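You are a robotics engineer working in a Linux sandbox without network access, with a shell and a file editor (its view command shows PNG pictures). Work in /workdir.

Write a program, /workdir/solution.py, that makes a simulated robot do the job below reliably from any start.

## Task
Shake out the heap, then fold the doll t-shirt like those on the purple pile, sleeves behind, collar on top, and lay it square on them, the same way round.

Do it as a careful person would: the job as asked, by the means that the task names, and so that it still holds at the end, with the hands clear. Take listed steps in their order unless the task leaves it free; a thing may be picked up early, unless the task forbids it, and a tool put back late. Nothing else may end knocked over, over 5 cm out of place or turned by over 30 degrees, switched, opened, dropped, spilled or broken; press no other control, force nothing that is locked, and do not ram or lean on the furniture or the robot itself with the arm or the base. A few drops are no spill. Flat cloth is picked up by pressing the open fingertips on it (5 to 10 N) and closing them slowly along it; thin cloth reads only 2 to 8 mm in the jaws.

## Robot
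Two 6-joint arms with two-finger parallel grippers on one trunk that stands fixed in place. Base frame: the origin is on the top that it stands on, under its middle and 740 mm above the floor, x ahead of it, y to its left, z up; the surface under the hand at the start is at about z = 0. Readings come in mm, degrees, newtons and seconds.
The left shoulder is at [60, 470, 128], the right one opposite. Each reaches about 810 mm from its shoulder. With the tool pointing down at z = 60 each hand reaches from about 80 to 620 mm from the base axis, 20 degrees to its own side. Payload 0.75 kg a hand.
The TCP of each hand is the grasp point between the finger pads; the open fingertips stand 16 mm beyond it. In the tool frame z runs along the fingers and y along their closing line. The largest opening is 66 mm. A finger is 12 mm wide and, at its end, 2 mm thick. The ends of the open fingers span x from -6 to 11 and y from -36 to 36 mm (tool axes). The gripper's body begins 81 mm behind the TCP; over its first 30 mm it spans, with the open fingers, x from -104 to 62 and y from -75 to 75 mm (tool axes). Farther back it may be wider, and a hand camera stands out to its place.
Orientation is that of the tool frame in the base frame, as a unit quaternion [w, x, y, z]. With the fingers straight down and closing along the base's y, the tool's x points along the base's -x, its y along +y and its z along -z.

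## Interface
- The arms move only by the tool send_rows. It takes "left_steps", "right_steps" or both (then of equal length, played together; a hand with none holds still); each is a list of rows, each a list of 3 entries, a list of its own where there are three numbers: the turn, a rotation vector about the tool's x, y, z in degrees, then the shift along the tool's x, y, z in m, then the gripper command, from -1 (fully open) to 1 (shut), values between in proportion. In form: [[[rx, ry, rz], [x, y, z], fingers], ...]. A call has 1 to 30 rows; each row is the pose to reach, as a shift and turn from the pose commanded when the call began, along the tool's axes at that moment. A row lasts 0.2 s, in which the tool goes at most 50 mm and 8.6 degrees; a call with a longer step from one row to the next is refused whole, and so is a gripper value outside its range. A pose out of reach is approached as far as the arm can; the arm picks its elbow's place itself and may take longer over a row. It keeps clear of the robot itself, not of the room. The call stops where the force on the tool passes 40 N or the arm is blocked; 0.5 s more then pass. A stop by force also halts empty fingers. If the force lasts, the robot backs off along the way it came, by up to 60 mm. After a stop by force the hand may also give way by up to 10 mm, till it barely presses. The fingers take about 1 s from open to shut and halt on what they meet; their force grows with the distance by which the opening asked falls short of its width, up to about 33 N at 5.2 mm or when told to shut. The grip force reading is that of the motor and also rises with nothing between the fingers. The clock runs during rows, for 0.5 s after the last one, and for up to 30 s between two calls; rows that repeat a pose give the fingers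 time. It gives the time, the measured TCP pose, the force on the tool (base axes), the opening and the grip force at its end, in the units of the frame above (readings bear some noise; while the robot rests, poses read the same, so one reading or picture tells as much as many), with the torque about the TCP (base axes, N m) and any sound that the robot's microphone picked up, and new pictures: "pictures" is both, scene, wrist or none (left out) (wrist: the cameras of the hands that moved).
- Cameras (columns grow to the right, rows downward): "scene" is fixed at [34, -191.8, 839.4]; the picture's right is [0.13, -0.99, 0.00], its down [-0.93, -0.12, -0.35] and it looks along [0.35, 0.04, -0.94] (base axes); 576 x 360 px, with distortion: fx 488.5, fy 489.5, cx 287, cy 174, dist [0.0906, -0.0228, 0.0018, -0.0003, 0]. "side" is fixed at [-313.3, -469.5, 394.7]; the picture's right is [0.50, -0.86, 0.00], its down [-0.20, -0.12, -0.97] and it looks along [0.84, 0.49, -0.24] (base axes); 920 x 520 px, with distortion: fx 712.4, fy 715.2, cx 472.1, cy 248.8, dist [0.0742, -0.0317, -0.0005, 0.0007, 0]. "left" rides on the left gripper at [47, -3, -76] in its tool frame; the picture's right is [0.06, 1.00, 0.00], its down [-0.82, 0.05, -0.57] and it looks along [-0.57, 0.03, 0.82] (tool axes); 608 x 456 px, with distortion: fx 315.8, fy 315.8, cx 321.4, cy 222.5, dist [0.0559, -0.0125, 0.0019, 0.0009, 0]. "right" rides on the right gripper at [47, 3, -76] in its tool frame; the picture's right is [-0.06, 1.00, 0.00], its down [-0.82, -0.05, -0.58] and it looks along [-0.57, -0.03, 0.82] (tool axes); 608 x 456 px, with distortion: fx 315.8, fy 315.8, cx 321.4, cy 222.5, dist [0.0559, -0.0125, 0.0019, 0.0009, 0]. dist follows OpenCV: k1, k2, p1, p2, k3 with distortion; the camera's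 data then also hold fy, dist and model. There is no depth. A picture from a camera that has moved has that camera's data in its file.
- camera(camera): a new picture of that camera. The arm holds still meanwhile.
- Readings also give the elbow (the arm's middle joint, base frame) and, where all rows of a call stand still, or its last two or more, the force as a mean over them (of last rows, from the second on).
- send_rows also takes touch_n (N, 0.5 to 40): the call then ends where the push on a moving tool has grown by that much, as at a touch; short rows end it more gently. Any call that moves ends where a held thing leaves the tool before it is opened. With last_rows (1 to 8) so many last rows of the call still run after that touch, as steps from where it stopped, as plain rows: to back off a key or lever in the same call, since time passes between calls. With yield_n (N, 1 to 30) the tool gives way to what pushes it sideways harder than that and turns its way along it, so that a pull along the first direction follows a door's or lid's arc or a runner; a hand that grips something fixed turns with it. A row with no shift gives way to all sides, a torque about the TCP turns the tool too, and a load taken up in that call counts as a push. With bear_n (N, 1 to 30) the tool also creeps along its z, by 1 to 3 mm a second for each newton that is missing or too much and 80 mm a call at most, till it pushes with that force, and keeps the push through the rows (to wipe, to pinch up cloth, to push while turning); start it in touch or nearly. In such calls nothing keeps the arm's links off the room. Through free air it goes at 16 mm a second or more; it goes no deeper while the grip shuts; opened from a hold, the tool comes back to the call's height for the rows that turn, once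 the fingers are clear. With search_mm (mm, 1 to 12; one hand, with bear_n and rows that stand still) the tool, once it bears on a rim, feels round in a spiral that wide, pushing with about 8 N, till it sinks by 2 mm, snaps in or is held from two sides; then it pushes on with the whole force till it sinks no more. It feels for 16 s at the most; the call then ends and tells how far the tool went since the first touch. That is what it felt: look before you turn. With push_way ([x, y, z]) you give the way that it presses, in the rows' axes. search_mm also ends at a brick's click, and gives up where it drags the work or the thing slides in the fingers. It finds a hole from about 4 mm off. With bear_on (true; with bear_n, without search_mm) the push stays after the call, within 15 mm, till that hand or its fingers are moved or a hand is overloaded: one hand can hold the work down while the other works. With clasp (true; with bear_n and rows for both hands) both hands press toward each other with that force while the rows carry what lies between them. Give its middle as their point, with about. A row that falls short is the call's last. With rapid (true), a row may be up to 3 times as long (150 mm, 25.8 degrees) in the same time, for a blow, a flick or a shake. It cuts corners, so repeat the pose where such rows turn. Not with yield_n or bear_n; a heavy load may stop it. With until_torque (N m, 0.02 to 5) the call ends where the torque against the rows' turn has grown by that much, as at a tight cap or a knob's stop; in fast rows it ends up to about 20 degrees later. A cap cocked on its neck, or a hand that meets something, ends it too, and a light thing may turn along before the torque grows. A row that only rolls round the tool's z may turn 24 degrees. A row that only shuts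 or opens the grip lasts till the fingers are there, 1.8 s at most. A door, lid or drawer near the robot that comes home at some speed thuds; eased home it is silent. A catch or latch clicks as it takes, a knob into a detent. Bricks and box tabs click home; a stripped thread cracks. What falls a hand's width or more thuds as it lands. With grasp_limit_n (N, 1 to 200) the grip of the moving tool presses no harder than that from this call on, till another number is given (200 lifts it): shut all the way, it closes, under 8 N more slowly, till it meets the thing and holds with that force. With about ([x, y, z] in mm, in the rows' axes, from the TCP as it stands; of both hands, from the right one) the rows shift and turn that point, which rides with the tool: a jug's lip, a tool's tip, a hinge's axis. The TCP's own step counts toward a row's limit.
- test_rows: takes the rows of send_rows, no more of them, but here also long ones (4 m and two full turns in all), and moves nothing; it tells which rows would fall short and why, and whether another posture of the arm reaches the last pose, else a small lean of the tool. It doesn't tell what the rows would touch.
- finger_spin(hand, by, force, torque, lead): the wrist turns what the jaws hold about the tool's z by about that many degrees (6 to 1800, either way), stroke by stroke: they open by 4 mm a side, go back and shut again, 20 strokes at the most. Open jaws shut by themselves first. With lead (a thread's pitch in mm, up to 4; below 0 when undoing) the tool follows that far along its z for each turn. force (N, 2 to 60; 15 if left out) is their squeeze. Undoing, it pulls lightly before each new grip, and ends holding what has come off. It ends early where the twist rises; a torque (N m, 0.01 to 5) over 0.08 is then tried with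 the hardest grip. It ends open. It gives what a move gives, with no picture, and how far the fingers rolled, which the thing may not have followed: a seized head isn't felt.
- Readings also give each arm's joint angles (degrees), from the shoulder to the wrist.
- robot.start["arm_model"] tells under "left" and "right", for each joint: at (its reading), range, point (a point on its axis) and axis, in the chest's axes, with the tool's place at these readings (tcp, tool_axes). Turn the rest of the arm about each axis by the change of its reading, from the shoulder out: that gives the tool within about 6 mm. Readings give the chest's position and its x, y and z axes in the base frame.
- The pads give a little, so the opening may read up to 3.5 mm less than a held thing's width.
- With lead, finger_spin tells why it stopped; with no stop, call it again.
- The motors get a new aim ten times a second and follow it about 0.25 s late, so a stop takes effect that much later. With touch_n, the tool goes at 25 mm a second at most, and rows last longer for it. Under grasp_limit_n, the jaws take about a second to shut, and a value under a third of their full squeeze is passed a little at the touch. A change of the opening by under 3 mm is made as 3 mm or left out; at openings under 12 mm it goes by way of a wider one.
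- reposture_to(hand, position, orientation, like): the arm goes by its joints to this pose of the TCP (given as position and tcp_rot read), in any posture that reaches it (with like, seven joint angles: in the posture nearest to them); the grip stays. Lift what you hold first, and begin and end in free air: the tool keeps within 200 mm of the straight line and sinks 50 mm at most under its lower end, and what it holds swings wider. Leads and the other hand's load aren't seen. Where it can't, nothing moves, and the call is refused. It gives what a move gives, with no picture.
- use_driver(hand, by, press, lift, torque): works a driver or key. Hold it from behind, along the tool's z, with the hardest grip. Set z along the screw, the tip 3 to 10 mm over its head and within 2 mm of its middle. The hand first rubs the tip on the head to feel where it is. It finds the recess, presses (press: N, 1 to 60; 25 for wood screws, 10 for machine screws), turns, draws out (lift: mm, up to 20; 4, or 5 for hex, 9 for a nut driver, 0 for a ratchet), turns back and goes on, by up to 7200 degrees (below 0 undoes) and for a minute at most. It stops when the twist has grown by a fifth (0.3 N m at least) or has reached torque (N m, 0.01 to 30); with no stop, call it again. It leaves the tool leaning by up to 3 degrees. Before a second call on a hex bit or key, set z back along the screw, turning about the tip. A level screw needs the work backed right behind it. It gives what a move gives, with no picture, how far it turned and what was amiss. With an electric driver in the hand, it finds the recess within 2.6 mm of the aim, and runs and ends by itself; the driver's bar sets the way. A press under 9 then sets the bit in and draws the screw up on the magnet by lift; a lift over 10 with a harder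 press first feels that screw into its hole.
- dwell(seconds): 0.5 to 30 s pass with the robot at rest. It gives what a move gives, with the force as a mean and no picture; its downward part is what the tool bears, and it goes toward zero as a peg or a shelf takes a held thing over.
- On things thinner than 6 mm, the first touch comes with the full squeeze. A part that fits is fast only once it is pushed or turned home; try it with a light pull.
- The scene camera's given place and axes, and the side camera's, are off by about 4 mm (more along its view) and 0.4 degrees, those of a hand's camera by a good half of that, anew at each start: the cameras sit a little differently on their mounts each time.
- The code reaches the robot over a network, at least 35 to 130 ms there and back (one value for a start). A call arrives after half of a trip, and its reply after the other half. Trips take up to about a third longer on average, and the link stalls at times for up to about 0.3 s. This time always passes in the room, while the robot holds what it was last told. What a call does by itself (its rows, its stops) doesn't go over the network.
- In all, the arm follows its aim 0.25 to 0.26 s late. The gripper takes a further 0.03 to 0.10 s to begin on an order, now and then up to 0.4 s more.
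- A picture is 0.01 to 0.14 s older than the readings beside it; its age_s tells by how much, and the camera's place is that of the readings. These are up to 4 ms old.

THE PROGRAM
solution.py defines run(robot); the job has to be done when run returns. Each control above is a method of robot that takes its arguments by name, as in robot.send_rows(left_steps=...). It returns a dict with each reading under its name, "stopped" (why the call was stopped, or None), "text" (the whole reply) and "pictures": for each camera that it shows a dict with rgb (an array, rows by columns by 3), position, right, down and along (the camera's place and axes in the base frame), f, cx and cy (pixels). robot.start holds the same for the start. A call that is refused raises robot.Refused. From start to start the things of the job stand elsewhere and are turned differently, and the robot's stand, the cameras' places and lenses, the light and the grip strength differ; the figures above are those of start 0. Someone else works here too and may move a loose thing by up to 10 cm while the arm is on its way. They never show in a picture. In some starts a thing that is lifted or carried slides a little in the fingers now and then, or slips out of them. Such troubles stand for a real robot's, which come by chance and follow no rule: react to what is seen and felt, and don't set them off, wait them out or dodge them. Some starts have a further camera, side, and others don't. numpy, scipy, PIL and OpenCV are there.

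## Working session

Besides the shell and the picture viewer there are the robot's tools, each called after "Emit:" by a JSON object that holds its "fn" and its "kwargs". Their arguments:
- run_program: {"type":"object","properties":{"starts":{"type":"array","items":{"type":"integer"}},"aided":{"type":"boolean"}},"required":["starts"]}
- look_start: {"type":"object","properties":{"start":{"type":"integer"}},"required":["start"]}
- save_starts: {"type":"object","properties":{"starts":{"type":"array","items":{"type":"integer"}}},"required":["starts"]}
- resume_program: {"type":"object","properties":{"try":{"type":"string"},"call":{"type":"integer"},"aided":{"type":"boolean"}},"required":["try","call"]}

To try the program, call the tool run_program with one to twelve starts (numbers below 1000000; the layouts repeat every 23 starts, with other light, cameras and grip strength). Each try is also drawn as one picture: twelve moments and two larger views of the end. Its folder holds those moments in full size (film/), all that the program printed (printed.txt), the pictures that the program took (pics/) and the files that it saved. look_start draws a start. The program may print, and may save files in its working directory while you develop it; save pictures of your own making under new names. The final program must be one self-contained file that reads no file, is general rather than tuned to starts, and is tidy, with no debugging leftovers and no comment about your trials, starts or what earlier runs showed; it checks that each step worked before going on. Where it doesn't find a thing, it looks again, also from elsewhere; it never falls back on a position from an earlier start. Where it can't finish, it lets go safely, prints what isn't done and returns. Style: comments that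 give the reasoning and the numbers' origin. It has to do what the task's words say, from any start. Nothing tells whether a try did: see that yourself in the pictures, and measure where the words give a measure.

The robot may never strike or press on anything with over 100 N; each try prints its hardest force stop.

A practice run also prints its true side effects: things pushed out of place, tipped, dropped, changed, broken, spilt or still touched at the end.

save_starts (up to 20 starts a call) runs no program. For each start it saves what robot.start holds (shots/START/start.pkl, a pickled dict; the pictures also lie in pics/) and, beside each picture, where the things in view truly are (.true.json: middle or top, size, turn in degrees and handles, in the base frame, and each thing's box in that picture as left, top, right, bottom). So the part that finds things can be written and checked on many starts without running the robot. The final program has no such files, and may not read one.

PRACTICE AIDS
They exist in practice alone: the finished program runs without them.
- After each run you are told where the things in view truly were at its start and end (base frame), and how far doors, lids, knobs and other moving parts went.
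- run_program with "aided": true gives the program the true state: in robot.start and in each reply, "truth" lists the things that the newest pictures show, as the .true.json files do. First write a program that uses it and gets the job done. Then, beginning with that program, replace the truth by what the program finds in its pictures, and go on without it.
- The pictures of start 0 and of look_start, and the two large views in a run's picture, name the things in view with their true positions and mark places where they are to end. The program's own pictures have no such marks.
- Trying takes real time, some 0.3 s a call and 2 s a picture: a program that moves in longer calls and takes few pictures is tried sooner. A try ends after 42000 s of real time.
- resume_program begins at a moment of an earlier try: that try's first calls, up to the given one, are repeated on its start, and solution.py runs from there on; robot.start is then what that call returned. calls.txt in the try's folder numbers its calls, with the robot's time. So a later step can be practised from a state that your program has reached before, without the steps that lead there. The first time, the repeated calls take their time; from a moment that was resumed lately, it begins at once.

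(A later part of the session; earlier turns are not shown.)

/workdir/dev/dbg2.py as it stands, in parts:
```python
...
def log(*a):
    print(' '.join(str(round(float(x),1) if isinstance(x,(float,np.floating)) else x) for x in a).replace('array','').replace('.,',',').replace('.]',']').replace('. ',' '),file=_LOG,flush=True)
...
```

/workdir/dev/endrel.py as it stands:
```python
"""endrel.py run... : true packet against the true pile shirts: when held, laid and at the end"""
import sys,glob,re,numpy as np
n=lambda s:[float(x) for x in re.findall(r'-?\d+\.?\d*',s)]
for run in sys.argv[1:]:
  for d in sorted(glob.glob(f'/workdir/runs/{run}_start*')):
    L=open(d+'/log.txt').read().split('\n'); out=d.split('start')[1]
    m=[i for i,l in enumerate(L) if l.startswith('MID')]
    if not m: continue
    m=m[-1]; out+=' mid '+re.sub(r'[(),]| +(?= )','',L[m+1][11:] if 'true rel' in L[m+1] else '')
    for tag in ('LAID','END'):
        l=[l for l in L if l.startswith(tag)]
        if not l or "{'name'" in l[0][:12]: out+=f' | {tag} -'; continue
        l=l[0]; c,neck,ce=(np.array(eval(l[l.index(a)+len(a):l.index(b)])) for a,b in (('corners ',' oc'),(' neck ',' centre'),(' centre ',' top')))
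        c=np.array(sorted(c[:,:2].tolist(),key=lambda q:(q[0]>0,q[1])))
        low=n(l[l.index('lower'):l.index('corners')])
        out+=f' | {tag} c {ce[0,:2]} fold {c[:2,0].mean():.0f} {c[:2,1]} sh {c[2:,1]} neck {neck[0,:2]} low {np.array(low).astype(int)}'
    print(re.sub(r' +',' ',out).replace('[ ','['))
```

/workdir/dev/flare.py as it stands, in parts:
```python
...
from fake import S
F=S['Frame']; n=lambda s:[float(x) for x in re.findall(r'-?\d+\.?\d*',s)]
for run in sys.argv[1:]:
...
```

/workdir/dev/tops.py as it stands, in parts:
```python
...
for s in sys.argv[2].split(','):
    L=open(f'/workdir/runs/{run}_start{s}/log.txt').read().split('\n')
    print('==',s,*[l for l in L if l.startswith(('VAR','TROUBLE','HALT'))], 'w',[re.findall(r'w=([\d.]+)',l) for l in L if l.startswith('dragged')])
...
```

Emit:
{"fn": "run_program", "kwargs": {"starts": [214,215,216,217,218,219,220,221,222,223,224,225], "aided": true}}

```text
start 214: the simulator could not run this start; take another

start 215: the program ran to its end; ended at 267 s after 144 calls; force stops 0; side effects: none; picture: runs/042_start215/film.png
truly, at the start (base frame, mm): purple doll t-shirt middle [363.0, -123.0, 21.0], its own corners (two of the hem, then the upper outer ends) [[305.0, -205.0, 2.0], [355.0, -187.0, 21.0], [460.0, -198.0, 3.0], [321.0, -32.0, 1.0]], the middle of its top edge [451.0, -148.0, 8.0], 26% lying open; scrap tray middle [235.0, 200.0, 11.0], turned -86.0 degrees; blue eye middle [314.0, 317.0, 64.0], turned -90.0 degrees; folded doll t-shirt middle [375.0, -488.0, 30.0], turned -107.0 degrees; blue eye middle [314.0, 353.0, 64.0], turned -90.0 degrees; folded doll t-shirt middle [383.0, -494.0, 10.0], turned -110.0 degrees
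truly, at the end (base frame, mm): purple doll t-shirt middle [368.0, -488.0, 52.0], its own corners (two of the hem, then the upper outer ends) [[450.0, -452.0, 47.0], [416.0, -541.0, 49.0], [415.0, -472.0, 45.0], [392.0, -519.0, 50.0]], the middle of its top edge [462.0, -518.0, 42.0], 30% lying open; blue eye middle [314.0, 353.0, 64.0], turned -90.0 degrees; blue eye middle [314.0, 317.0, 64.0], turned -90.0 degrees; scrap tray middle [235.0, 200.0, 11.0], turned -86.0 degrees; leaflet middle [589.0, 335.0, 133.0], turned -90.0 degrees; folded doll t-shirt middle [381.0, -485.0, 30.0], turned -111.0 degrees; folded doll t-shirt middle [380.0, -494.0, 10.0], turned -107.0 degrees
The shirt lies folded on the pile.

start 216: the program ran to its end; ended at 258 s after 125 calls; force stops 0; side effects: none; picture: runs/042_start216/film.png
truly, at the start (base frame, mm): purple doll t-shirt middle [370.0, -113.0, 21.0], its own corners (two of the hem, then the upper outer ends) [[319.0, -200.0, 2.0], [367.0, -178.0, 21.0], [473.0, -180.0, 3.0], [321.0, -26.0, 1.0]], the middle of its top edge [460.0, -131.0, 8.0], 27% lying open; folded doll t-shirt middle [410.0, -411.0, 30.0], turned -61.0 degrees; folded doll t-shirt middle [414.0, -401.0, 10.0], turned -64.0 degrees; scrap tray middle [235.0, 200.0, 11.0], turned -86.0 degrees; blue eye middle [314.0, 317.0, 64.0], turned -90.0 degrees
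truly, at the end (base frame, mm): purple doll t-shirt middle [397.0, -417.0, 52.0], its own corners (two of the hem, then the upper outer ends) [[441.0, -366.0, 49.0], [459.0, -435.0, 49.0], [422.0, -375.0, 51.0], [451.0, -418.0, 51.0]], the middle of its top edge [489.0, -381.0, 42.0], 32% lying open; blue eye middle [314.0, 353.0, 64.0], turned -90.0 degrees; blue eye middle [314.0, 317.0, 64.0], turned -90.0 degrees; scrap tray middle [235.0, 200.0, 11.0], turned -86.0 degrees; leaflet middle [589.0, 335.0, 133.0], turned -90.0 degrees; folded doll t-shirt middle [406.0, -410.0, 30.0], turned -69.0 degrees; folded doll t-shirt middle [406.0, -403.0, 10.0], turned -67.0 degrees
The shirt lies folded on the pile.

start 217: the program ran to its end; ended at 299 s after 160 calls; force stops 0; side effects: none; picture: runs/042_start217/film.png
truly, at the start (base frame, mm): purple doll t-shirt middle [326.0, -125.0, 21.0], its own corners (two of the hem, then the upper outer ends) [[254.0, -195.0, 2.0], [306.0, -187.0, 21.0], [407.0, -218.0, 3.0], [302.0, -28.0, 1.0]], the middle of its top edge [407.0, -166.0, 8.0], 27% lying open; blue eye middle [314.0, 353.0, 64.0], turned -90.0 degrees; blue eye middle [314.0, 317.0, 64.0], turned -90.0 degrees; leaflet middle [589.0, 335.0, 133.0], turned -90.0 degrees; folded doll t-shirt middle [377.0, -479.0, 30.0], turned -112.0 degrees; folded doll t-shirt middle [385.0, -483.0, 10.0], turned -115.0 degrees; scrap tray middle [235.0, 200.0, 11.0], turned -86.0 degrees
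truly, at the end (base frame, mm): purple doll t-shirt middle [370.0, -472.0, 50.0], its own corners (two of the hem, then the upper outer ends) [[451.0, -412.0, 49.0], [435.0, -517.0, 49.0], [412.0, -467.0, 45.0], [389.0, -494.0, 56.0]], the middle of its top edge [459.0, -500.0, 43.0], 33% lying open; blue eye middle [314.0, 353.0, 64.0], turned -90.0 degrees; blue eye middle [314.0, 317.0, 64.0], turned -90.0 degrees; scrap tray middle [235.0, 200.0, 11.0], turned -86.0 degrees; leaflet middle [589.0, 335.0, 133.0], turned -90.0 degrees; folded doll t-shirt middle [379.0, -463.0, 30.0], turned -99.0 degrees; folded doll t-shirt middle [382.0, -473.0, 10.0], turned -102.0 degrees
The shirt lies folded on the pile.

start 218: the program ran to its end; ended at 258 s after 137 calls; force stops 0; side effects: none; picture: runs/042_start218/film.png
truly, at the start (base frame, mm): purple doll t-shirt middle [390.0, -195.0, 21.0], its own corners (two of the hem, then the upper outer ends) [[303.0, -243.0, 2.0], [355.0, -249.0, 21.0], [445.0, -305.0, 3.0], [393.0, -95.0, 1.0]], the middle of its top edge [459.0, -256.0, 8.0], 26% lying open; scrap tray middle [285.0, 200.0, 11.0], turned -86.0 degrees; folded doll t-shirt middle [390.0, -464.0, 30.0], turned -111.0 degrees; folded doll t-shirt middle [399.0, -469.0, 10.0], turned -114.0 degrees; leaflet middle [639.0, 335.0, 133.0], turned -90.0 degrees
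truly, at the end (base frame, mm): purple doll t-shirt middle [388.0, -456.0, 52.0], its own corners (two of the hem, then the upper outer ends) [[468.0, -407.0, 47.0], [448.0, -490.0, 49.0], [439.0, -433.0, 45.0], [420.0, -487.0, 54.0]], the middle of its top edge [473.0, -493.0, 42.0], 30% lying open; scrap tray middle [285.0, 200.0, 11.0], turned -86.0 degrees; folded doll t-shirt middle [402.0, -458.0, 30.0], turned -106.0 degrees; folded doll t-shirt middle [401.0, -467.0, 10.0], turned -108.0 degrees; leaflet middle [639.0, 335.0, 133.0], turned -90.0 degrees
The shirt lies folded on the pile.

start 219: the program ran to its end; ended at 228 s after 121 calls; force stops 0; side effects: none; picture: runs/042_start219/film.png
truly, at the start (base frame, mm): purple doll t-shirt middle [354.0, -100.0, 21.0], its own corners (two of the hem, then the upper outer ends) [[279.0, -167.0, 2.0], [331.0, -162.0, 21.0], [431.0, -196.0, 3.0], [334.0, -2.0, 1.0]], the middle of its top edge [434.0, -145.0, 8.0], 27% lying open; blue eye middle [314.0, 353.0, 64.0], turned -90.0 degrees; blue eye middle [314.0, 317.0, 64.0], turned -90.0 degrees; leaflet middle [589.0, 335.0, 133.0], turned -90.0 degrees; folded doll t-shirt middle [347.0, -470.0, 30.0], turned -79.0 degrees; folded doll t-shirt middle [355.0, -459.0, 10.0], turned -81.0 degrees; scrap tray middle [235.0, 200.0, 11.0], turned -86.0 degrees
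truly, at the end (base frame, mm): purple doll t-shirt middle [343.0, -473.0, 53.0], its own corners (two of the hem, then the upper outer ends) [[417.0, -434.0, 47.0], [410.0, -501.0, 49.0], [388.0, -444.0, 48.0], [383.0, -493.0, 53.0]], the middle of its top edge [432.0, -463.0, 42.0], 29% lying open; blue eye middle [314.0, 353.0, 64.0], turned -90.0 degrees; blue eye middle [314.0, 317.0, 64.0], turned -90.0 degrees; scrap tray middle [235.0, 200.0, 11.0], turned -86.0 degrees; leaflet middle [589.0, 335.0, 133.0], turned -90.0 degrees; folded doll t-shirt middle [356.0, -464.0, 30.0], turned -87.0 degrees; folded doll t-shirt middle [360.0, -462.0, 10.0], turned -87.0 degrees
The shirt lies folded on the pile.

start 220: the program ran to its end; ended at 244 s after 129 calls; force stops 0; side effects: none; picture: runs/042_start220/film.png
truly, at the start (base frame, mm): purple doll t-shirt middle [307.0, -136.0, 21.0], its own corners (two of the hem, then the upper outer ends) [[258.0, -223.0, 2.0], [305.0, -201.0, 21.0], [411.0, -202.0, 3.0], [257.0, -50.0, 1.0]], the middle of its top edge [397.0, -153.0, 8.0], 26% lying open; folded doll t-shirt middle [430.0, -455.0, 30.0], turned -65.0 degrees; folded doll t-shirt middle [435.0, -443.0, 10.0], turned -67.0 degrees; scrap tray middle [235.0, 200.0, 11.0], turned -86.0 degrees
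truly, at the end (base frame, mm): purple doll t-shirt middle [410.0, -459.0, 54.0], its own corners (two of the hem, then the upper outer ends) [[456.0, -396.0, 46.0], [482.0, -449.0, 47.0], [413.0, -437.0, 56.0], [438.0, -433.0, 57.0]], the middle of its top edge [496.0, -415.0, 42.0], 27% lying open; scrap tray middle [235.0, 200.0, 11.0], turned -86.0 degrees; leaflet middle [589.0, 335.0, 133.0], turned -90.0 degrees; folded doll t-shirt middle [416.0, -451.0, 30.0], turned -68.0 degrees; folded doll t-shirt middle [417.0, -447.0, 10.0], turned -66.0 degrees
The shirt lies folded on the pile.

start 221: the program ran to its end; ended at 280 s after 153 calls; force stops 0; side effects: none; picture: runs/042_start221/film.png
truly, at the start (base frame, mm): purple doll t-shirt middle [361.0, -126.0, 21.0], its own corners (two of the hem, then the upper outer ends) [[334.0, -223.0, 2.0], [375.0, -190.0, 21.0], [477.0, -165.0, 3.0], [291.0, -55.0, 1.0]], the middle of its top edge [452.0, -121.0, 8.0], 27% lying open; blue eye middle [314.0, 353.0, 64.0], turned -90.0 degrees; blue eye middle [314.0, 317.0, 64.0], turned -90.0 degrees; leaflet middle [589.0, 335.0, 133.0], turned -90.0 degrees; folded doll t-shirt middle [405.0, -473.0, 30.0], turned -120.0 degrees; scrap tray middle [235.0, 200.0, 11.0], turned -86.0 degrees; folded doll t-shirt middle [413.0, -474.0, 10.0], turned -123.0 degrees
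truly, at the end (base frame, mm): purple doll t-shirt middle [382.0, -470.0, 51.0], its own corners (two of the hem, then the upper outer ends) [[460.0, -474.0, 50.0], [415.0, -535.0, 49.0], [434.0, -476.0, 47.0], [395.0, -497.0, 49.0]], the middle of its top edge [466.0, -514.0, 42.0], 31% lying open; blue eye middle [314.0, 353.0, 64.0], turned -90.0 degrees; blue eye middle [314.0, 317.0, 64.0], turned -90.0 degrees; scrap tray middle [235.0, 200.0, 11.0], turned -86.0 degrees; leaflet middle [589.0, 335.0, 133.0], turned -90.0 degrees; folded doll t-shirt middle [399.0, -467.0, 30.0], turned -117.0 degrees; folded doll t-shirt middle [395.0, -473.0, 10.0], turned -115.0 degrees
The shirt lies folded on the pile.

start 222: the program ran to its end; ended at 226 s after 120 calls; force stops 0; side effects: none; picture: runs/042_start222/film.png
truly, at the start (base frame, mm): purple doll t-shirt middle [316.0, -135.0, 21.0], its own corners (two of the hem, then the upper outer ends) [[288.0, -232.0, 2.0], [329.0, -199.0, 21.0], [432.0, -175.0, 3.0], [247.0, -63.0, 1.0]], the middle of its top edge [407.0, -130.0, 8.0], 27% lying open; folded doll t-shirt middle [336.0, -401.0, 30.0], turned -83.0 degrees; blue eye middle [314.0, 353.0, 64.0], turned -90.0 degrees; folded doll t-shirt middle [346.0, -393.0, 10.0], turned -86.0 degrees; blue eye middle [314.0, 317.0, 64.0], turned -90.0 degrees; leaflet middle [589.0, 335.0, 133.0], turned -90.0 degrees; scrap tray middle [235.0, 200.0, 11.0], turned -86.0 degrees
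truly, at the end (base frame, mm): purple doll t-shirt middle [326.0, -403.0, 53.0], its own corners (two of the hem, then the upper outer ends) [[386.0, -373.0, 49.0], [384.0, -422.0, 50.0], [363.0, -418.0, 64.0], [362.0, -392.0, 49.0]], the middle of its top edge [420.0, -387.0, 42.0], 29% lying open; blue eye middle [314.0, 353.0, 64.0], turned -90.0 degrees; blue eye middle [314.0, 317.0, 64.0], turned -90.0 degrees; scrap tray middle [235.0, 200.0, 11.0], turned -86.0 degrees; leaflet middle [589.0, 335.0, 133.0], turned -90.0 degrees; folded doll t-shirt middle [339.0, -395.0, 30.0], turned -82.0 degrees; folded doll t-shirt middle [338.0, -392.0, 10.0], turned -82.0 degrees
The shirt lies folded on the pile.

start 223: the program ran to its end; ended at 252 s after 135 calls; force stops 0; side effects: none; picture: runs/042_start223/film.png
truly, at the start (base frame, mm): purple doll t-shirt middle [380.0, -126.0, 21.0], its own corners (two of the hem, then the upper outer ends) [[356.0, -224.0, 2.0], [396.0, -190.0, 21.0], [498.0, -162.0, 3.0], [308.0, -57.0, 1.0]], the middle of its top edge [471.0, -118.0, 8.0], 26% lying open; blue eye middle [314.0, 353.0, 64.0], turned -90.0 degrees; blue eye middle [314.0, 317.0, 64.0], turned -90.0 degrees; leaflet middle [589.0, 335.0, 133.0], turned -90.0 degrees; folded doll t-shirt middle [386.0, -427.0, 30.0], turned -117.0 degrees; folded doll t-shirt middle [394.0, -429.0, 10.0], turned -120.0 degrees; scrap tray middle [235.0, 200.0, 11.0], turned -86.0 degrees
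truly, at the end (base frame, mm): purple doll t-shirt middle [374.0, -417.0, 53.0], its own corners (two of the hem, then the upper outer ends) [[457.0, -402.0, 47.0], [432.0, -459.0, 51.0], [411.0, -421.0, 45.0], [389.0, -441.0, 52.0]], the middle of its top edge [458.0, -464.0, 43.0], 29% lying open; blue eye middle [314.0, 353.0, 64.0], turned -90.0 degrees; blue eye middle [314.0, 317.0, 64.0], turned -90.0 degrees; scrap tray middle [235.0, 200.0, 11.0], turned -86.0 degrees; leaflet middle [589.0, 335.0, 133.0], turned -90.0 degrees; folded doll t-shirt middle [388.0, -419.0, 30.0], turned -119.0 degrees; folded doll t-shirt middle [380.0, -423.0, 10.0], turned -115.0 degrees
The shirt lies folded on the pile.

start 224: the program ran to its end; ended at 254 s after 138 calls; force stops 0; side effects: none; picture: runs/042_start224/film.png
truly, at the start (base frame, mm): purple doll t-shirt middle [285.0, -181.0, 21.0], its own corners (two of the hem, then the upper outer ends) [[215.0, -253.0, 2.0], [266.0, -244.0, 21.0], [368.0, -272.0, 3.0], [258.0, -85.0, 1.0]], the middle of its top edge [368.0, -220.0, 8.0], 27% lying open; folded doll t-shirt middle [312.0, -421.0, 30.0], turned -98.0 degrees; scrap tray middle [235.0, 200.0, 11.0], turned -86.0 degrees; folded doll t-shirt middle [320.0, -426.0, 10.0], turned -101.0 degrees; blue eye middle [314.0, 317.0, 64.0], turned -90.0 degrees; blue eye middle [314.0, 353.0, 64.0], turned -90.0 degrees
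truly, at the end (base frame, mm): purple doll t-shirt middle [289.0, -424.0, 52.0], its own corners (two of the hem, then the upper outer ends) [[362.0, -398.0, 47.0], [344.0, -464.0, 49.0], [341.0, -409.0, 46.0], [318.0, -456.0, 53.0]], the middle of its top edge [382.0, -446.0, 42.0], 30% lying open; blue eye middle [314.0, 353.0, 64.0], turned -90.0 degrees; blue eye middle [314.0, 317.0, 64.0], turned -90.0 degrees; scrap tray middle [235.0, 200.0, 11.0], turned -86.0 degrees; leaflet middle [589.0, 335.0, 133.0], turned -90.0 degrees; folded doll t-shirt middle [315.0, -425.0, 30.0], turned -103.0 degrees; folded doll t-shirt middle [316.0, -434.0, 10.0], turned -103.0 degrees
The shirt lies folded on the pile.

start 225: the program ran to its end; ended at 262 s after 132 calls; force stops 0; side effects: none; picture: runs/042_start225/film.png
truly, at the start (base frame, mm): purple doll t-shirt middle [368.0, -197.0, 21.0], its own corners (two of the hem, then the upper outer ends) [[308.0, -277.0, 2.0], [358.0, -261.0, 21.0], [463.0, -275.0, 3.0], [329.0, -105.0, 1.0]], the middle of its top edge [455.0, -224.0, 8.0], 26% lying open; folded doll t-shirt middle [418.0, -426.0, 30.0], turned -80.0 degrees; blue eye middle [314.0, 353.0, 64.0], turned -90.0 degrees; folded doll t-shirt middle [427.0, -415.0, 10.0], turned -83.0 degrees; blue eye middle [314.0, 317.0, 64.0], turned -90.0 degrees; leaflet middle [589.0, 335.0, 133.0], turned -90.0 degrees; scrap tray middle [235.0, 200.0, 11.0], turned -86.0 degrees
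truly, at the end (base frame, mm): purple doll t-shirt middle [400.0, -438.0, 50.0], its own corners (two of the hem, then the upper outer ends) [[471.0, -396.0, 50.0], [472.0, -471.0, 49.0], [458.0, -425.0, 47.0], [435.0, -461.0, 54.0]], the middle of its top edge [486.0, -412.0, 45.0], 30% lying open; blue eye middle [314.0, 353.0, 64.0], turned -90.0 degrees; blue eye middle [314.0, 317.0, 64.0], turned -90.0 degrees; scrap tray middle [235.0, 200.0, 11.0], turned -86.0 degrees; leaflet middle [589.0, 335.0, 133.0], turned -90.0 degrees; folded doll t-shirt middle [414.0, -424.0, 30.0], turned -78.0 degrees; folded doll t-shirt middle [416.0, -420.0, 10.0], turned -77.0 degrees
The shirt lies folded on the pile.
```

```bash
cd /workdir && ls -d runs/042* | tr '\n' ' '; [ -d runs/042_start214 ] && mv runs/042_start214 /tmp/; python3 dev/endrel.py 042; python3 dev/flare.py 042; for s in 215 216 217 218 219 220 221 222 223 224 225; do echo "== $s $(grep -E '^(MID|STEER|TOP|OVER|SLID|TROUBLE|HALT|BROUGHT|   TEXT)' runs/042_start$s/log.txt | cut -c1-46 | tr '\n' '|' | tr -s ' ')"; done; python3 dev/topv.py 042 215,216,217,218,219,220,221,222,223,224,225 0.8 4 last
```

```text
runs/042_start214 runs/042_start215 runs/042_start216 runs/042_start217 runs/042_start218 runs/042_start219 runs/042_start220 runs/042_start221 runs/042_start222 runs/042_start223 runs/042_start224 runs/042_start225 215 mid [[-12 -8 -4] [1 -8 1]] | LAID - | END c [-11 -7] fold -90 [-76 53] sh [-76 75] neck [87 -2] low [2 -9 4]
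216 mid [[-8 3 -3] [9 4 1]] | LAID - | END c [-11 -3] fold -90 [-76 66] sh [-75 89] neck [88 -3] low [3 7 2]
217 mid [[-2 -10 -1] [2 -12 -1]] | LAID - | END c [-7 -10] fold -85 [-81 70] sh [-107 89] neck [85 -24] low [5 -9 -3]
218 mid [[14 -4 0] [16 -7 0]] | LAID - | END c [-14 -2] fold -91 [-80 67] sh [-78 85] neck [78 -14] low [2 -9 -2]
219 mid [[-16 -4 -4] [-6 -4 -2]] | LAID - | END c [-13 -8] fold -88 [-75 60] sh [-72 80] neck [76 -3] low [4 2 0]
220 mid [[-22 -1 -2] [-4 -0 1]] | LAID - | END c [-9 -5] fold -80 [-75 57] sh [-71 75] neck [88 3] low [2 3 2]
221 mid [[6 8 0] [11 8 -1]] | LAID - | END c [-14 -10] fold -91 [-78 68] sh [-91 65] neck [81 -11] low [-1 -7 2]
222 mid [[-8 1 -2] [4 -2 0]] | LAID - | END c [-14 -6] fold -88 [-78 56] sh [-87 74] neck [81 -3] low [-1 3 0]
223 mid [[-18 -7 -5] [-7 -7 -1]] | LAID - | END c [-13 -5] fold -88 [-80 57] sh [-71 68] neck [83 -5] low [-5 -7 4]
224 mid [[-10 3 -2] [-2 1 0]] | LAID - | END c [-26 -5] fold -101 [-80 67] sh [-80 71] neck [70 -5] low [3 -9 0]
225 mid [[-2 2 0] [1 2 0]] | LAID - | END c [-17 -11] fold -96 [-70 69] sh [-107 74] neck [73 -3] low [3 3 1]
215  strip [140, 137, 143] fold w 128 at (-103,-12) 1deg | sh 70 -87 neck (70,-12) | hem +34 1 a 45 37 | top 73 w 6.8 7.2
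216  strip [158, 150, 145] fold w 141 at (-97,3) -6deg | sh 78 -89 neck (76,-16) | hem +-2 -22 a 42 29 | top 70 w 7.2 7.0
217  strip [157, 156, 160] fold w 160 at (-77,-7) -3deg | sh 78 -96 neck (87,-11) | hem +33 18 a 62 67 | top 69 w 6.5 6.8
218  strip [159, 145, 150] fold w 145 at (-76,-10) 4deg | sh 91 -71 neck (92,-6) | hem +33 11 a 64 68 | top 70 w 7.6 6.7
219  strip [155, 144, 135] fold w 135 at (-106,-1) -7deg | sh 72 -82 neck (60,-12) | hem +8 -29 a 49 33 | top 74 w 6.4 6.8
220  strip [139, 133, 137] fold w 127 at (-104,-7) -3deg | sh 72 -77 neck (62,-1) | hem +27 -2 a 37 37 | top 77 w 7.0 7.4
221  strip [155, 150, 157] fold w 149 at (-86,8) -3deg | sh 66 -90 neck (85,-10) | hem +-4 -15 a 62 50 | top 70 w 7.0 7.8
222  strip [146, 140, 136] fold w 130 at (-100,-6) -0deg | sh 81 -81 neck (72,2) | hem +8 -13 a 41 31 | top 75 w 6.5 6.5
223  strip [137, 137, 146] fold w 137 at (-108,-10) 2deg | sh 66 -73 neck (62,-8) | hem +20 19 a 37 37 | top 72 w 7.0 7.7
224  strip [153, 142, 142] fold w 145 at (-113,-1) 0deg | sh 74 -76 neck (57,-3) | hem +19 -5 a 29 25 | top 68 w 6.3 6.5
225  strip [157, 146, 149] fold w 139 at (-96,3) -5deg | sh 73 -108 neck (71,-4) | hem +-18 -27 a 60 44 | top 68 w 7.4 7.0
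== 215 BROUGHT 1.0 [ 5 -10 -5] 156.0|MID -10.9|STEER [101 -31 -8] 3.3 7.7|TOP [ 88 -16 -1] 2.1 [-95 -93] [87 78] in [ 2|SLID 9.8|TOP [ 86 -14 0] 1.9 [-95 -90] [85 80] in [ 2|OVER -13.9|TOP [90 1 4] 2.1 [-95 -86] [91 81] in [ 245 |OVER -3.1|BROUGHT 1.0 [5 3 1] 265.4|
== 216 BROUGHT 1.0 [13 -5 2] 169.4|MID -13.0|STEER [92 10 1] 4.4 -2.4|TOP [ 87 -14 -4] 2.2 [-94 -88] [86 77] in [ 2|SLID 12.9|TOP [ 82 -17 -6] 2.3 [-95 -87] [81 78] in [ 2|OVER -11.2|TOP [ 84 -10 -4] 2.6 [-95 -85] [81 80] in [ 2|OVER -6.2|BROUGHT 1.0 [ 2 2 -1] 256.0|
== 217 BROUGHT 1.0 [ 6 -2 2] 182.9|MID -0.1|STEER [110 -6 2] 2.5 1.6|TOP [84 -2 3] 1.7 [-95 -90] [82 94] in [ 238 |SLID 0.0|TOP [99 26 14] 2.3 [-90 -79] [105 114] in [ 26|OVER 19.9|TOP [87 2 6] 1.9 [-95 -84] [ 89 105] in [ 27|OVER 0.0|BROUGHT 1.2 [ 3 -0 4] 297.7|
== 218 BROUGHT 1.0 [10 -5 0] 171.1|MID 0.0|STEER [103 -30 -4] 2.7 7.5|TOP [ 84 -16 -1] 3.3 [-93 -84] [86 91] in [ 2|SLID 0.9|TOP [86 3 6] 2.8 [-96 -78] [ 89 100] in [ 27|OVER 0.0|BROUGHT 1.0 [ 5 -3 4] 256.4|
== 219 BROUGHT 1.0 [ 2 -2 1] 156.1|MID -6.3|STEER [103 -8 2] 3.2 2.0|TOP [90 -2 2] 2.9 [-93 -91] [87 80] in [ 234 |SLID 8.9|TOP [84 -1 2] 3.5 [-95 -92] [85 80] in [ 246 |OVER -4.4|BROUGHT 1.0 [10 3 -4] 226.7|
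== 220 BROUGHT 1.0 [ 6 -3 -1] 159.4| TEXT stopped in row 6 (right hand): the hel|MID -13.8|STEER [107 -11 -2] 3.1 2.8|TOP [ 86 -11 0] 3.0 [-93 -82] [85 80] in [ 2|SLID 10.2|TOP [84 -9 1] 1.6 [-94 -85] [82 79] in [ 264 |OVER -9.3|TOP [84 -2 3] 1.6 [-95 -78] [85 79] in [ 265 |OVER -3.4|BROUGHT 1.0 [-5 10 3] 242.2|
== 221 BROUGHT 1.2 [ 9 -5 -3] 183.4|MID -2.1|STEER [103 -5 -3] 3.1 1.4|TOP [89 -3 0] 2.1 [-95 -92] [85 82] in [ 249 |SLID 2.0|TOP [86 -0 1] 2.0 [-95 -93] [84 82] in [ 266 |OVER -1.6|BROUGHT 1.0 [-9 -1 4] 278.0|
== 222 BROUGHT 1.0 [-6 3 -0] 159.0|MID -8.0|STEER [ 95 -24 2] 4.3 6.1|TOP [92 1 0] 1.8 [-95 -85] [89 77] in [ 227 |SLID 11.7|TOP [89 2 0] 2.2 [-95 -79] [87 84] in [ 254 |OVER 2.0|BROUGHT 1.0 [-1 0 1] 224.1|
== 223 BROUGHT 1.0 [ 4 5 -3] 172.1|MID -9.7|STEER [103 -30 -10] 3.7 7.5|TOP [ 84 -11 -2] 1.8 [-95 -80] [83 77] in [ 2|SLID 6.4|TOP [85 -4 2] 2.0 [-95 -77] [81 80] in [ 253 |OVER -3.0|BROUGHT 1.0 [-3 4 1] 249.9|
== 224 BROUGHT 1.0 [11 -5 1] 171.3|MID -8.3|STEER [ 95 -28 -8] 3.5 7.0|TOP [96 6 2] 2.3 [-95 -85] [93 80] in [ 239 |SLID 20.0|TOP [89 -6 -2] 2.9 [-95 -85] [88 80] in [ 251 |OVER -4.5|BROUGHT 1.0 [-8 -5 0] 252.2|
== 225 BROUGHT 1.2 [ 15 -13 -3] 185.2|MID 0.0|STEER [97 4 1] 2.9 -0.9|TOP [85 -3 -1] 3.3 [ -94 -100] [83 82] in [ 26|SLID 4.3|TOP [78 7 3] 3.2 [-96 -94] [77 85] in [ 281 |OVER 0.0|BROUGHT 1.0 [-2 -3 1] 260.3|
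```

View /workdir/view/a.png

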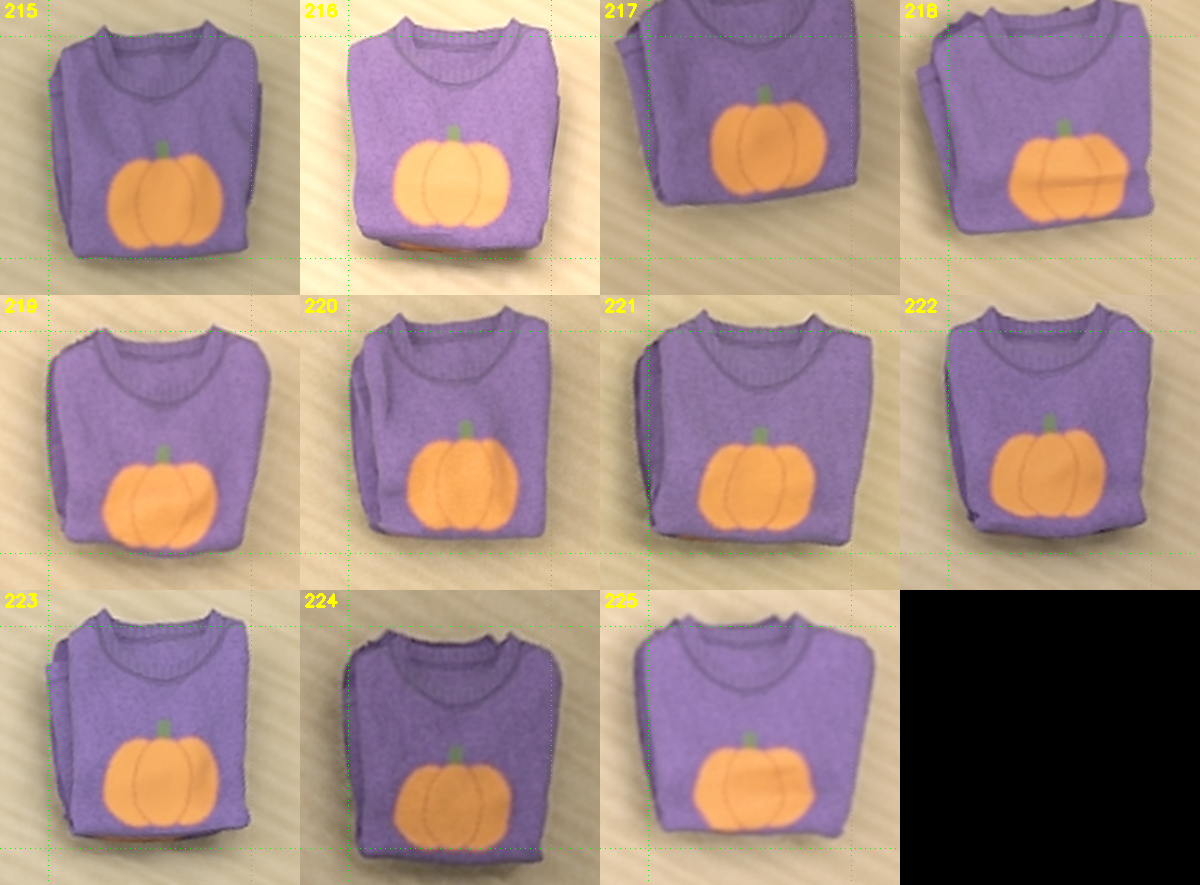

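```bash
cd /workdir
python3 dev/topv.py 042 215,216,217,218,219,220,221,222,223,224,225 0.8 4 first; for s in 215 216 217 218 219 220 221 222 223 224 225; do echo "$s $(grep -E '^( band| gauge)' runs/042_start$s/log.txt | tail -3 | cut -c1-110 | tr '\n' '|' | tr -s ' ' | sed 's/gauge //g; s/was \[[^]]*\]//g')"; done
```

```text
215  left at [ 8 39] offset [-13 -7]  9.5| left at [-0 38] offset [-13 -4]  9.6| band -68.0 68.0 grips [-0 38] [ -1 -47] mid -3.5 z 9.6 5.7 closed [([ 4, 35]), ([ 0, -46])]|
216  right at [ -4 -54] offset [3 0]  1.0| left at [ 2 47] offset [8 4]  10.2| band -74.4 74.4 grips [ 2 47] [ -4 -55] mid 2.9 z 10.2 0.8 closed [([ 0, 42]), ([ -2, -52])]|
217  left at [ 4 48] offset [ -1 -10]  6.5| right at [ -3 -55] offset [12 -9]  11.6| band -77.5 77.5 grips [ 4 48] [ -3 -55] mid -9.3 z 6.5 11.6 closed [([ 7, 45]), ([ -1, -52])]|
218  left at [ 5 40] offset [9 3]  7.2| right at [ -3 -51] offset [18 -4]  11.4| band -72.0 72.0 grips [ 5 40] [ -3 -51] mid 3.0 z 7.2 11.4 closed [([ 6, 38]), ([ 0, -49])]|
219  right at [ 4 -54] offset [-17 2]  -0.8| right at [ -3 -46] offset [-18 -1]  -0.7| band -71.2 71.2 grips [ 4 39] [ -3 -46] mid 3.4 z 10.4 -0.7 closed [([-0, 37]), ([ -1, -44])]|
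220  left at [ 3 42] offset [ -9 -11]  13.6| right at [ -2 -47] offset [-10 4]  -0.6| band -66.4 66.4 grips [ 3 42] [ -2 -47] mid -2.9 z 13.6 -0.6 closed [([ 3, 21]), ([ 4, -43])]|
221  left at [ 7 42] offset [-14 15]  9.6| left at [ 4 45] offset [-14 15]  9.5| band -74.3 74.3 grips [ 4 45] [ -1 -53] mid -7.8 z 9.5 7.0 closed [([ 7, 43]), ([ 1, -51])]|
222  right at [ -2 -45] offset [-2 6]  6.7| left at [ 1 43] offset [-7 1]  15.2| band -69.3 69.3 grips [ 1 43] [ -2 -45] mid 1.4 z 15.2 6.5 closed [([-3, 37]), ([ 0, -44])]|
223  right at [ -1 -43] offset [-13 -10]  7.9| left at [ 3 39] offset [-16 -2]  9.9| band -68.0 68.0 grips [ 3 39] [ -1 -43] mid -2.0 z 9.9 7.8 closed [([ 7, 35]), ([ 1, -41])]|
224  left at [ 6 42] offset [-17 7]  10.8| right at [ 2 -49] offset [-24 3]  3.2| band -70.3 70.3 grips [ 6 42] [ 2 -49] mid 2.1 z 10.8 3.2 closed [([ 4, 37]), ([ 3, -47])]|
225  left at [ 5 44] offset [4 9]  3.4| right at [ -3 -51] offset [-3 2]  7.8| band -72.3 72.3 grips [ 5 44] [ -3 -51] mid -3.8 z 3.4 7.8 closed [([ 1, 40]), ([ -1, -48])]|
```

View /workdir/view/a.png

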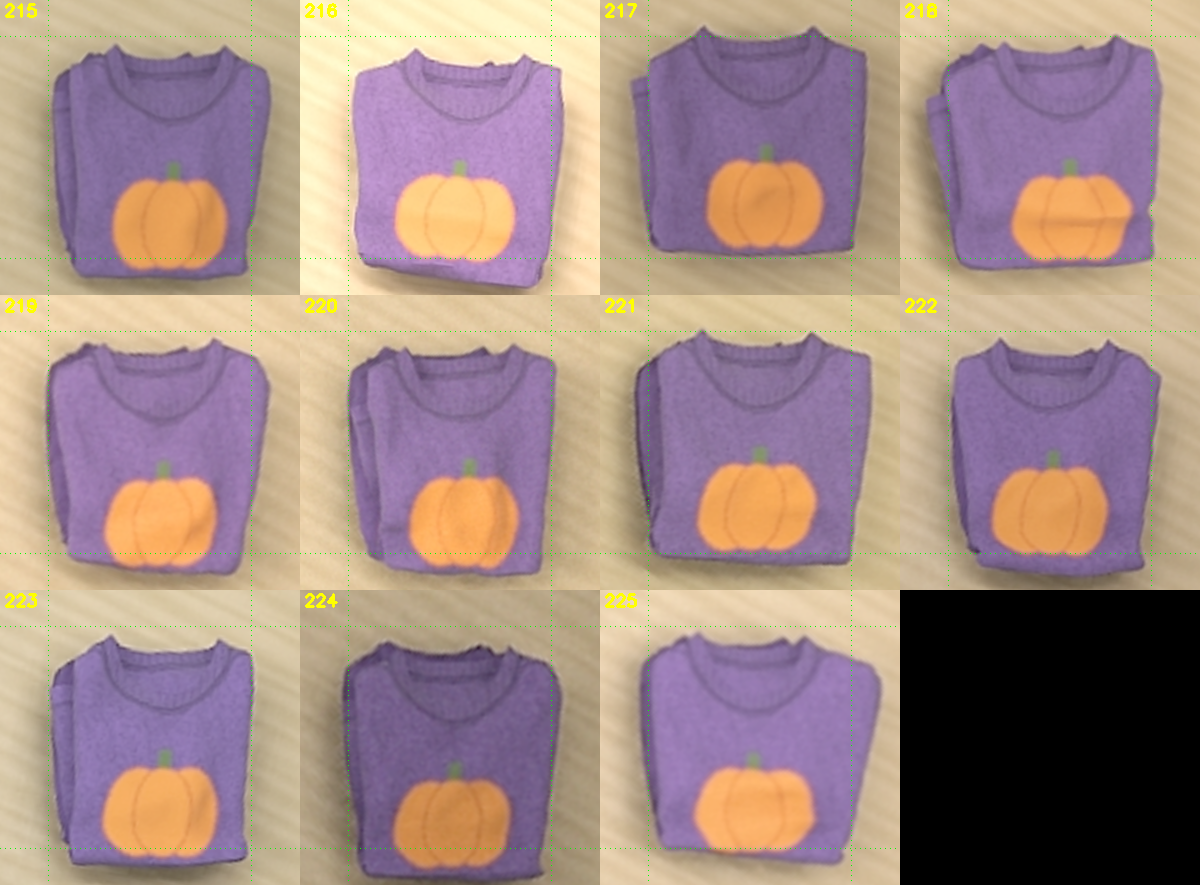

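```bash
cd /workdir && cat > dev/diverge.py <<'E'
import subprocess,re,sys,numpy as np
n=lambda s:[float(x) for x in re.findall(r'-?\d+\.?\d*',s)]
R=[];N=[]
for run in sys.argv[1:]:
    for l in subprocess.run(['python3','/workdir/dev/flare.py',run],capture_output=True,text=True).stdout.strip().split('\n'):
        s=l.split()[0]; L=open(f'/workdir/runs/{run}_start{s}/log.txt').read().split('\n')
        v=n(l[l.index('strip'):].replace('+-','-')); strip=v[:3]; fw,fa,fy,ang,shl,shr,na,nb,h1,h2,a1,a2,top,wl,wr=v[3:18]
        b=n([x for x in L if x.startswith(' band')][-1]); g=b[2:6]; mid=b[6]; zl,zr=b[7:9]; c=b[9:13] if len(b)>=13 else g
        st=n([x for x in L if x.startswith('STEER')][-1])
        R.append([(h1+h2)/2-0.8*nb,h1-.8*nb,h2-.8*nb,g[0]-g[2],c[0]-g[0]-c[2]+g[2],b[1]-g[1],g[3]-b[0],mid,zl-zr,wl,wr,st[1],ang,fy,a1-a2,int(run)]); N.append(run+':'+s)
R=np.array(R); names='div hl hr skew slide insL insR mid dz wl wr collar ang fy da run'.split()
for run in sorted(set(R[:,-1])): print(int(run),dict(zip(names[:-1],R[R[:,-1]==run,:-1].mean(0).round(1).tolist())),'sd',R[R[:,-1]==run,0].std().round(1))
for k in range(3,len(names)-1):
    print(names[k],'sd %.1f'%R[:,k].std(),' '.join('%s r %.2f b %.2f'%(names[j],np.corrcoef(R[:,k],R[:,j])[0,1],np.polyfit(R[:,k],R[:,j],1)[0]) for j in (0,1,2)))
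np.save('/tmp/div.npy',R)
E
python3 dev/diverge.py 039 040 041 042
```

```text
39 {'div': 12.8, 'hl': 22.9, 'hr': 2.7, 'skew': 1.2, 'slide': -3.4, 'insL': 25.4, 'insR': 21.6, 'mid': -2.3, 'dz': 3.8, 'wl': 5.6, 'wr': 6.8, 'collar': -15.6, 'ang': -3.2, 'fy': -3.2, 'da': 5.1} sd 9.0
40 {'div': 5.3, 'hl': 20.0, 'hr': -9.5, 'skew': 5.9, 'slide': -3.2, 'insL': 29.2, 'insR': 21.8, 'mid': -0.9, 'dz': 3.1, 'wl': 6.6, 'wr': 6.9, 'collar': -9.8, 'ang': -1.6, 'fy': -3.8, 'da': 8.3} sd 10.4
41 {'div': 9.9, 'hl': 24.0, 'hr': -4.1, 'skew': 5.5, 'slide': -3.7, 'insL': 27.9, 'insR': 21.7, 'mid': -0.9, 'dz': 3.9, 'wl': 5.9, 'wr': 6.8, 'collar': -8.6, 'ang': -2.8, 'fy': -6.1, 'da': 12.8} sd 9.8
42 {'div': 10.2, 'hl': 20.3, 'hr': 0.1, 'skew': 5.3, 'slide': -2.4, 'insL': 28.8, 'insR': 22.0, 'mid': -1.5, 'dz': 4.2, 'wl': 6.9, 'wr': 7.0, 'collar': -14.5, 'ang': -1.8, 'fy': -3.6, 'da': 6.4} sd 16.0
skew sd 2.9 div r -0.19 b -0.76 hl r -0.11 b -0.48 hr r -0.23 b -1.04
slide sd 4.1 div r 0.07 b 0.19 hl r 0.07 b 0.20 hr r 0.05 b 0.18
insL sd 3.3 div r 0.02 b 0.07 hl r 0.10 b 0.40 hr r -0.06 b -0.26
insR sd 2.2 div r 0.14 b 0.76 hl r 0.01 b 0.07 hr r 0.24 b 1.44
mid sd 3.6 div r -0.08 b -0.27 hl r 0.01 b 0.05 hr r -0.16 b -0.59
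dz sd 5.1 div r 0.06 b 0.15 hl r 0.15 b 0.37 hr r -0.03 b -0.07
wl sd 1.1 div r -0.17 b -1.83 hl r -0.23 b -2.60 hr r -0.09 b -1.05
wr sd 0.7 div r -0.06 b -1.12 hl r -0.06 b -1.04 hr r -0.06 b -1.20
collar sd 15.4 div r -0.47 b -0.36 hl r -0.38 b -0.31 hr r -0.48 b -0.41
ang sd 3.4 div r 0.28 b 0.97 hl r 0.35 b 1.28 hr r 0.17 b 0.67
fy sd 6.8 div r -0.52 b -0.91 hl r -0.50 b -0.92 hr r -0.46 b -0.90
da sd 8.1 div r -0.45 b -0.66 hl r -0.49 b -0.75 hr r -0.35 b -0.57
```

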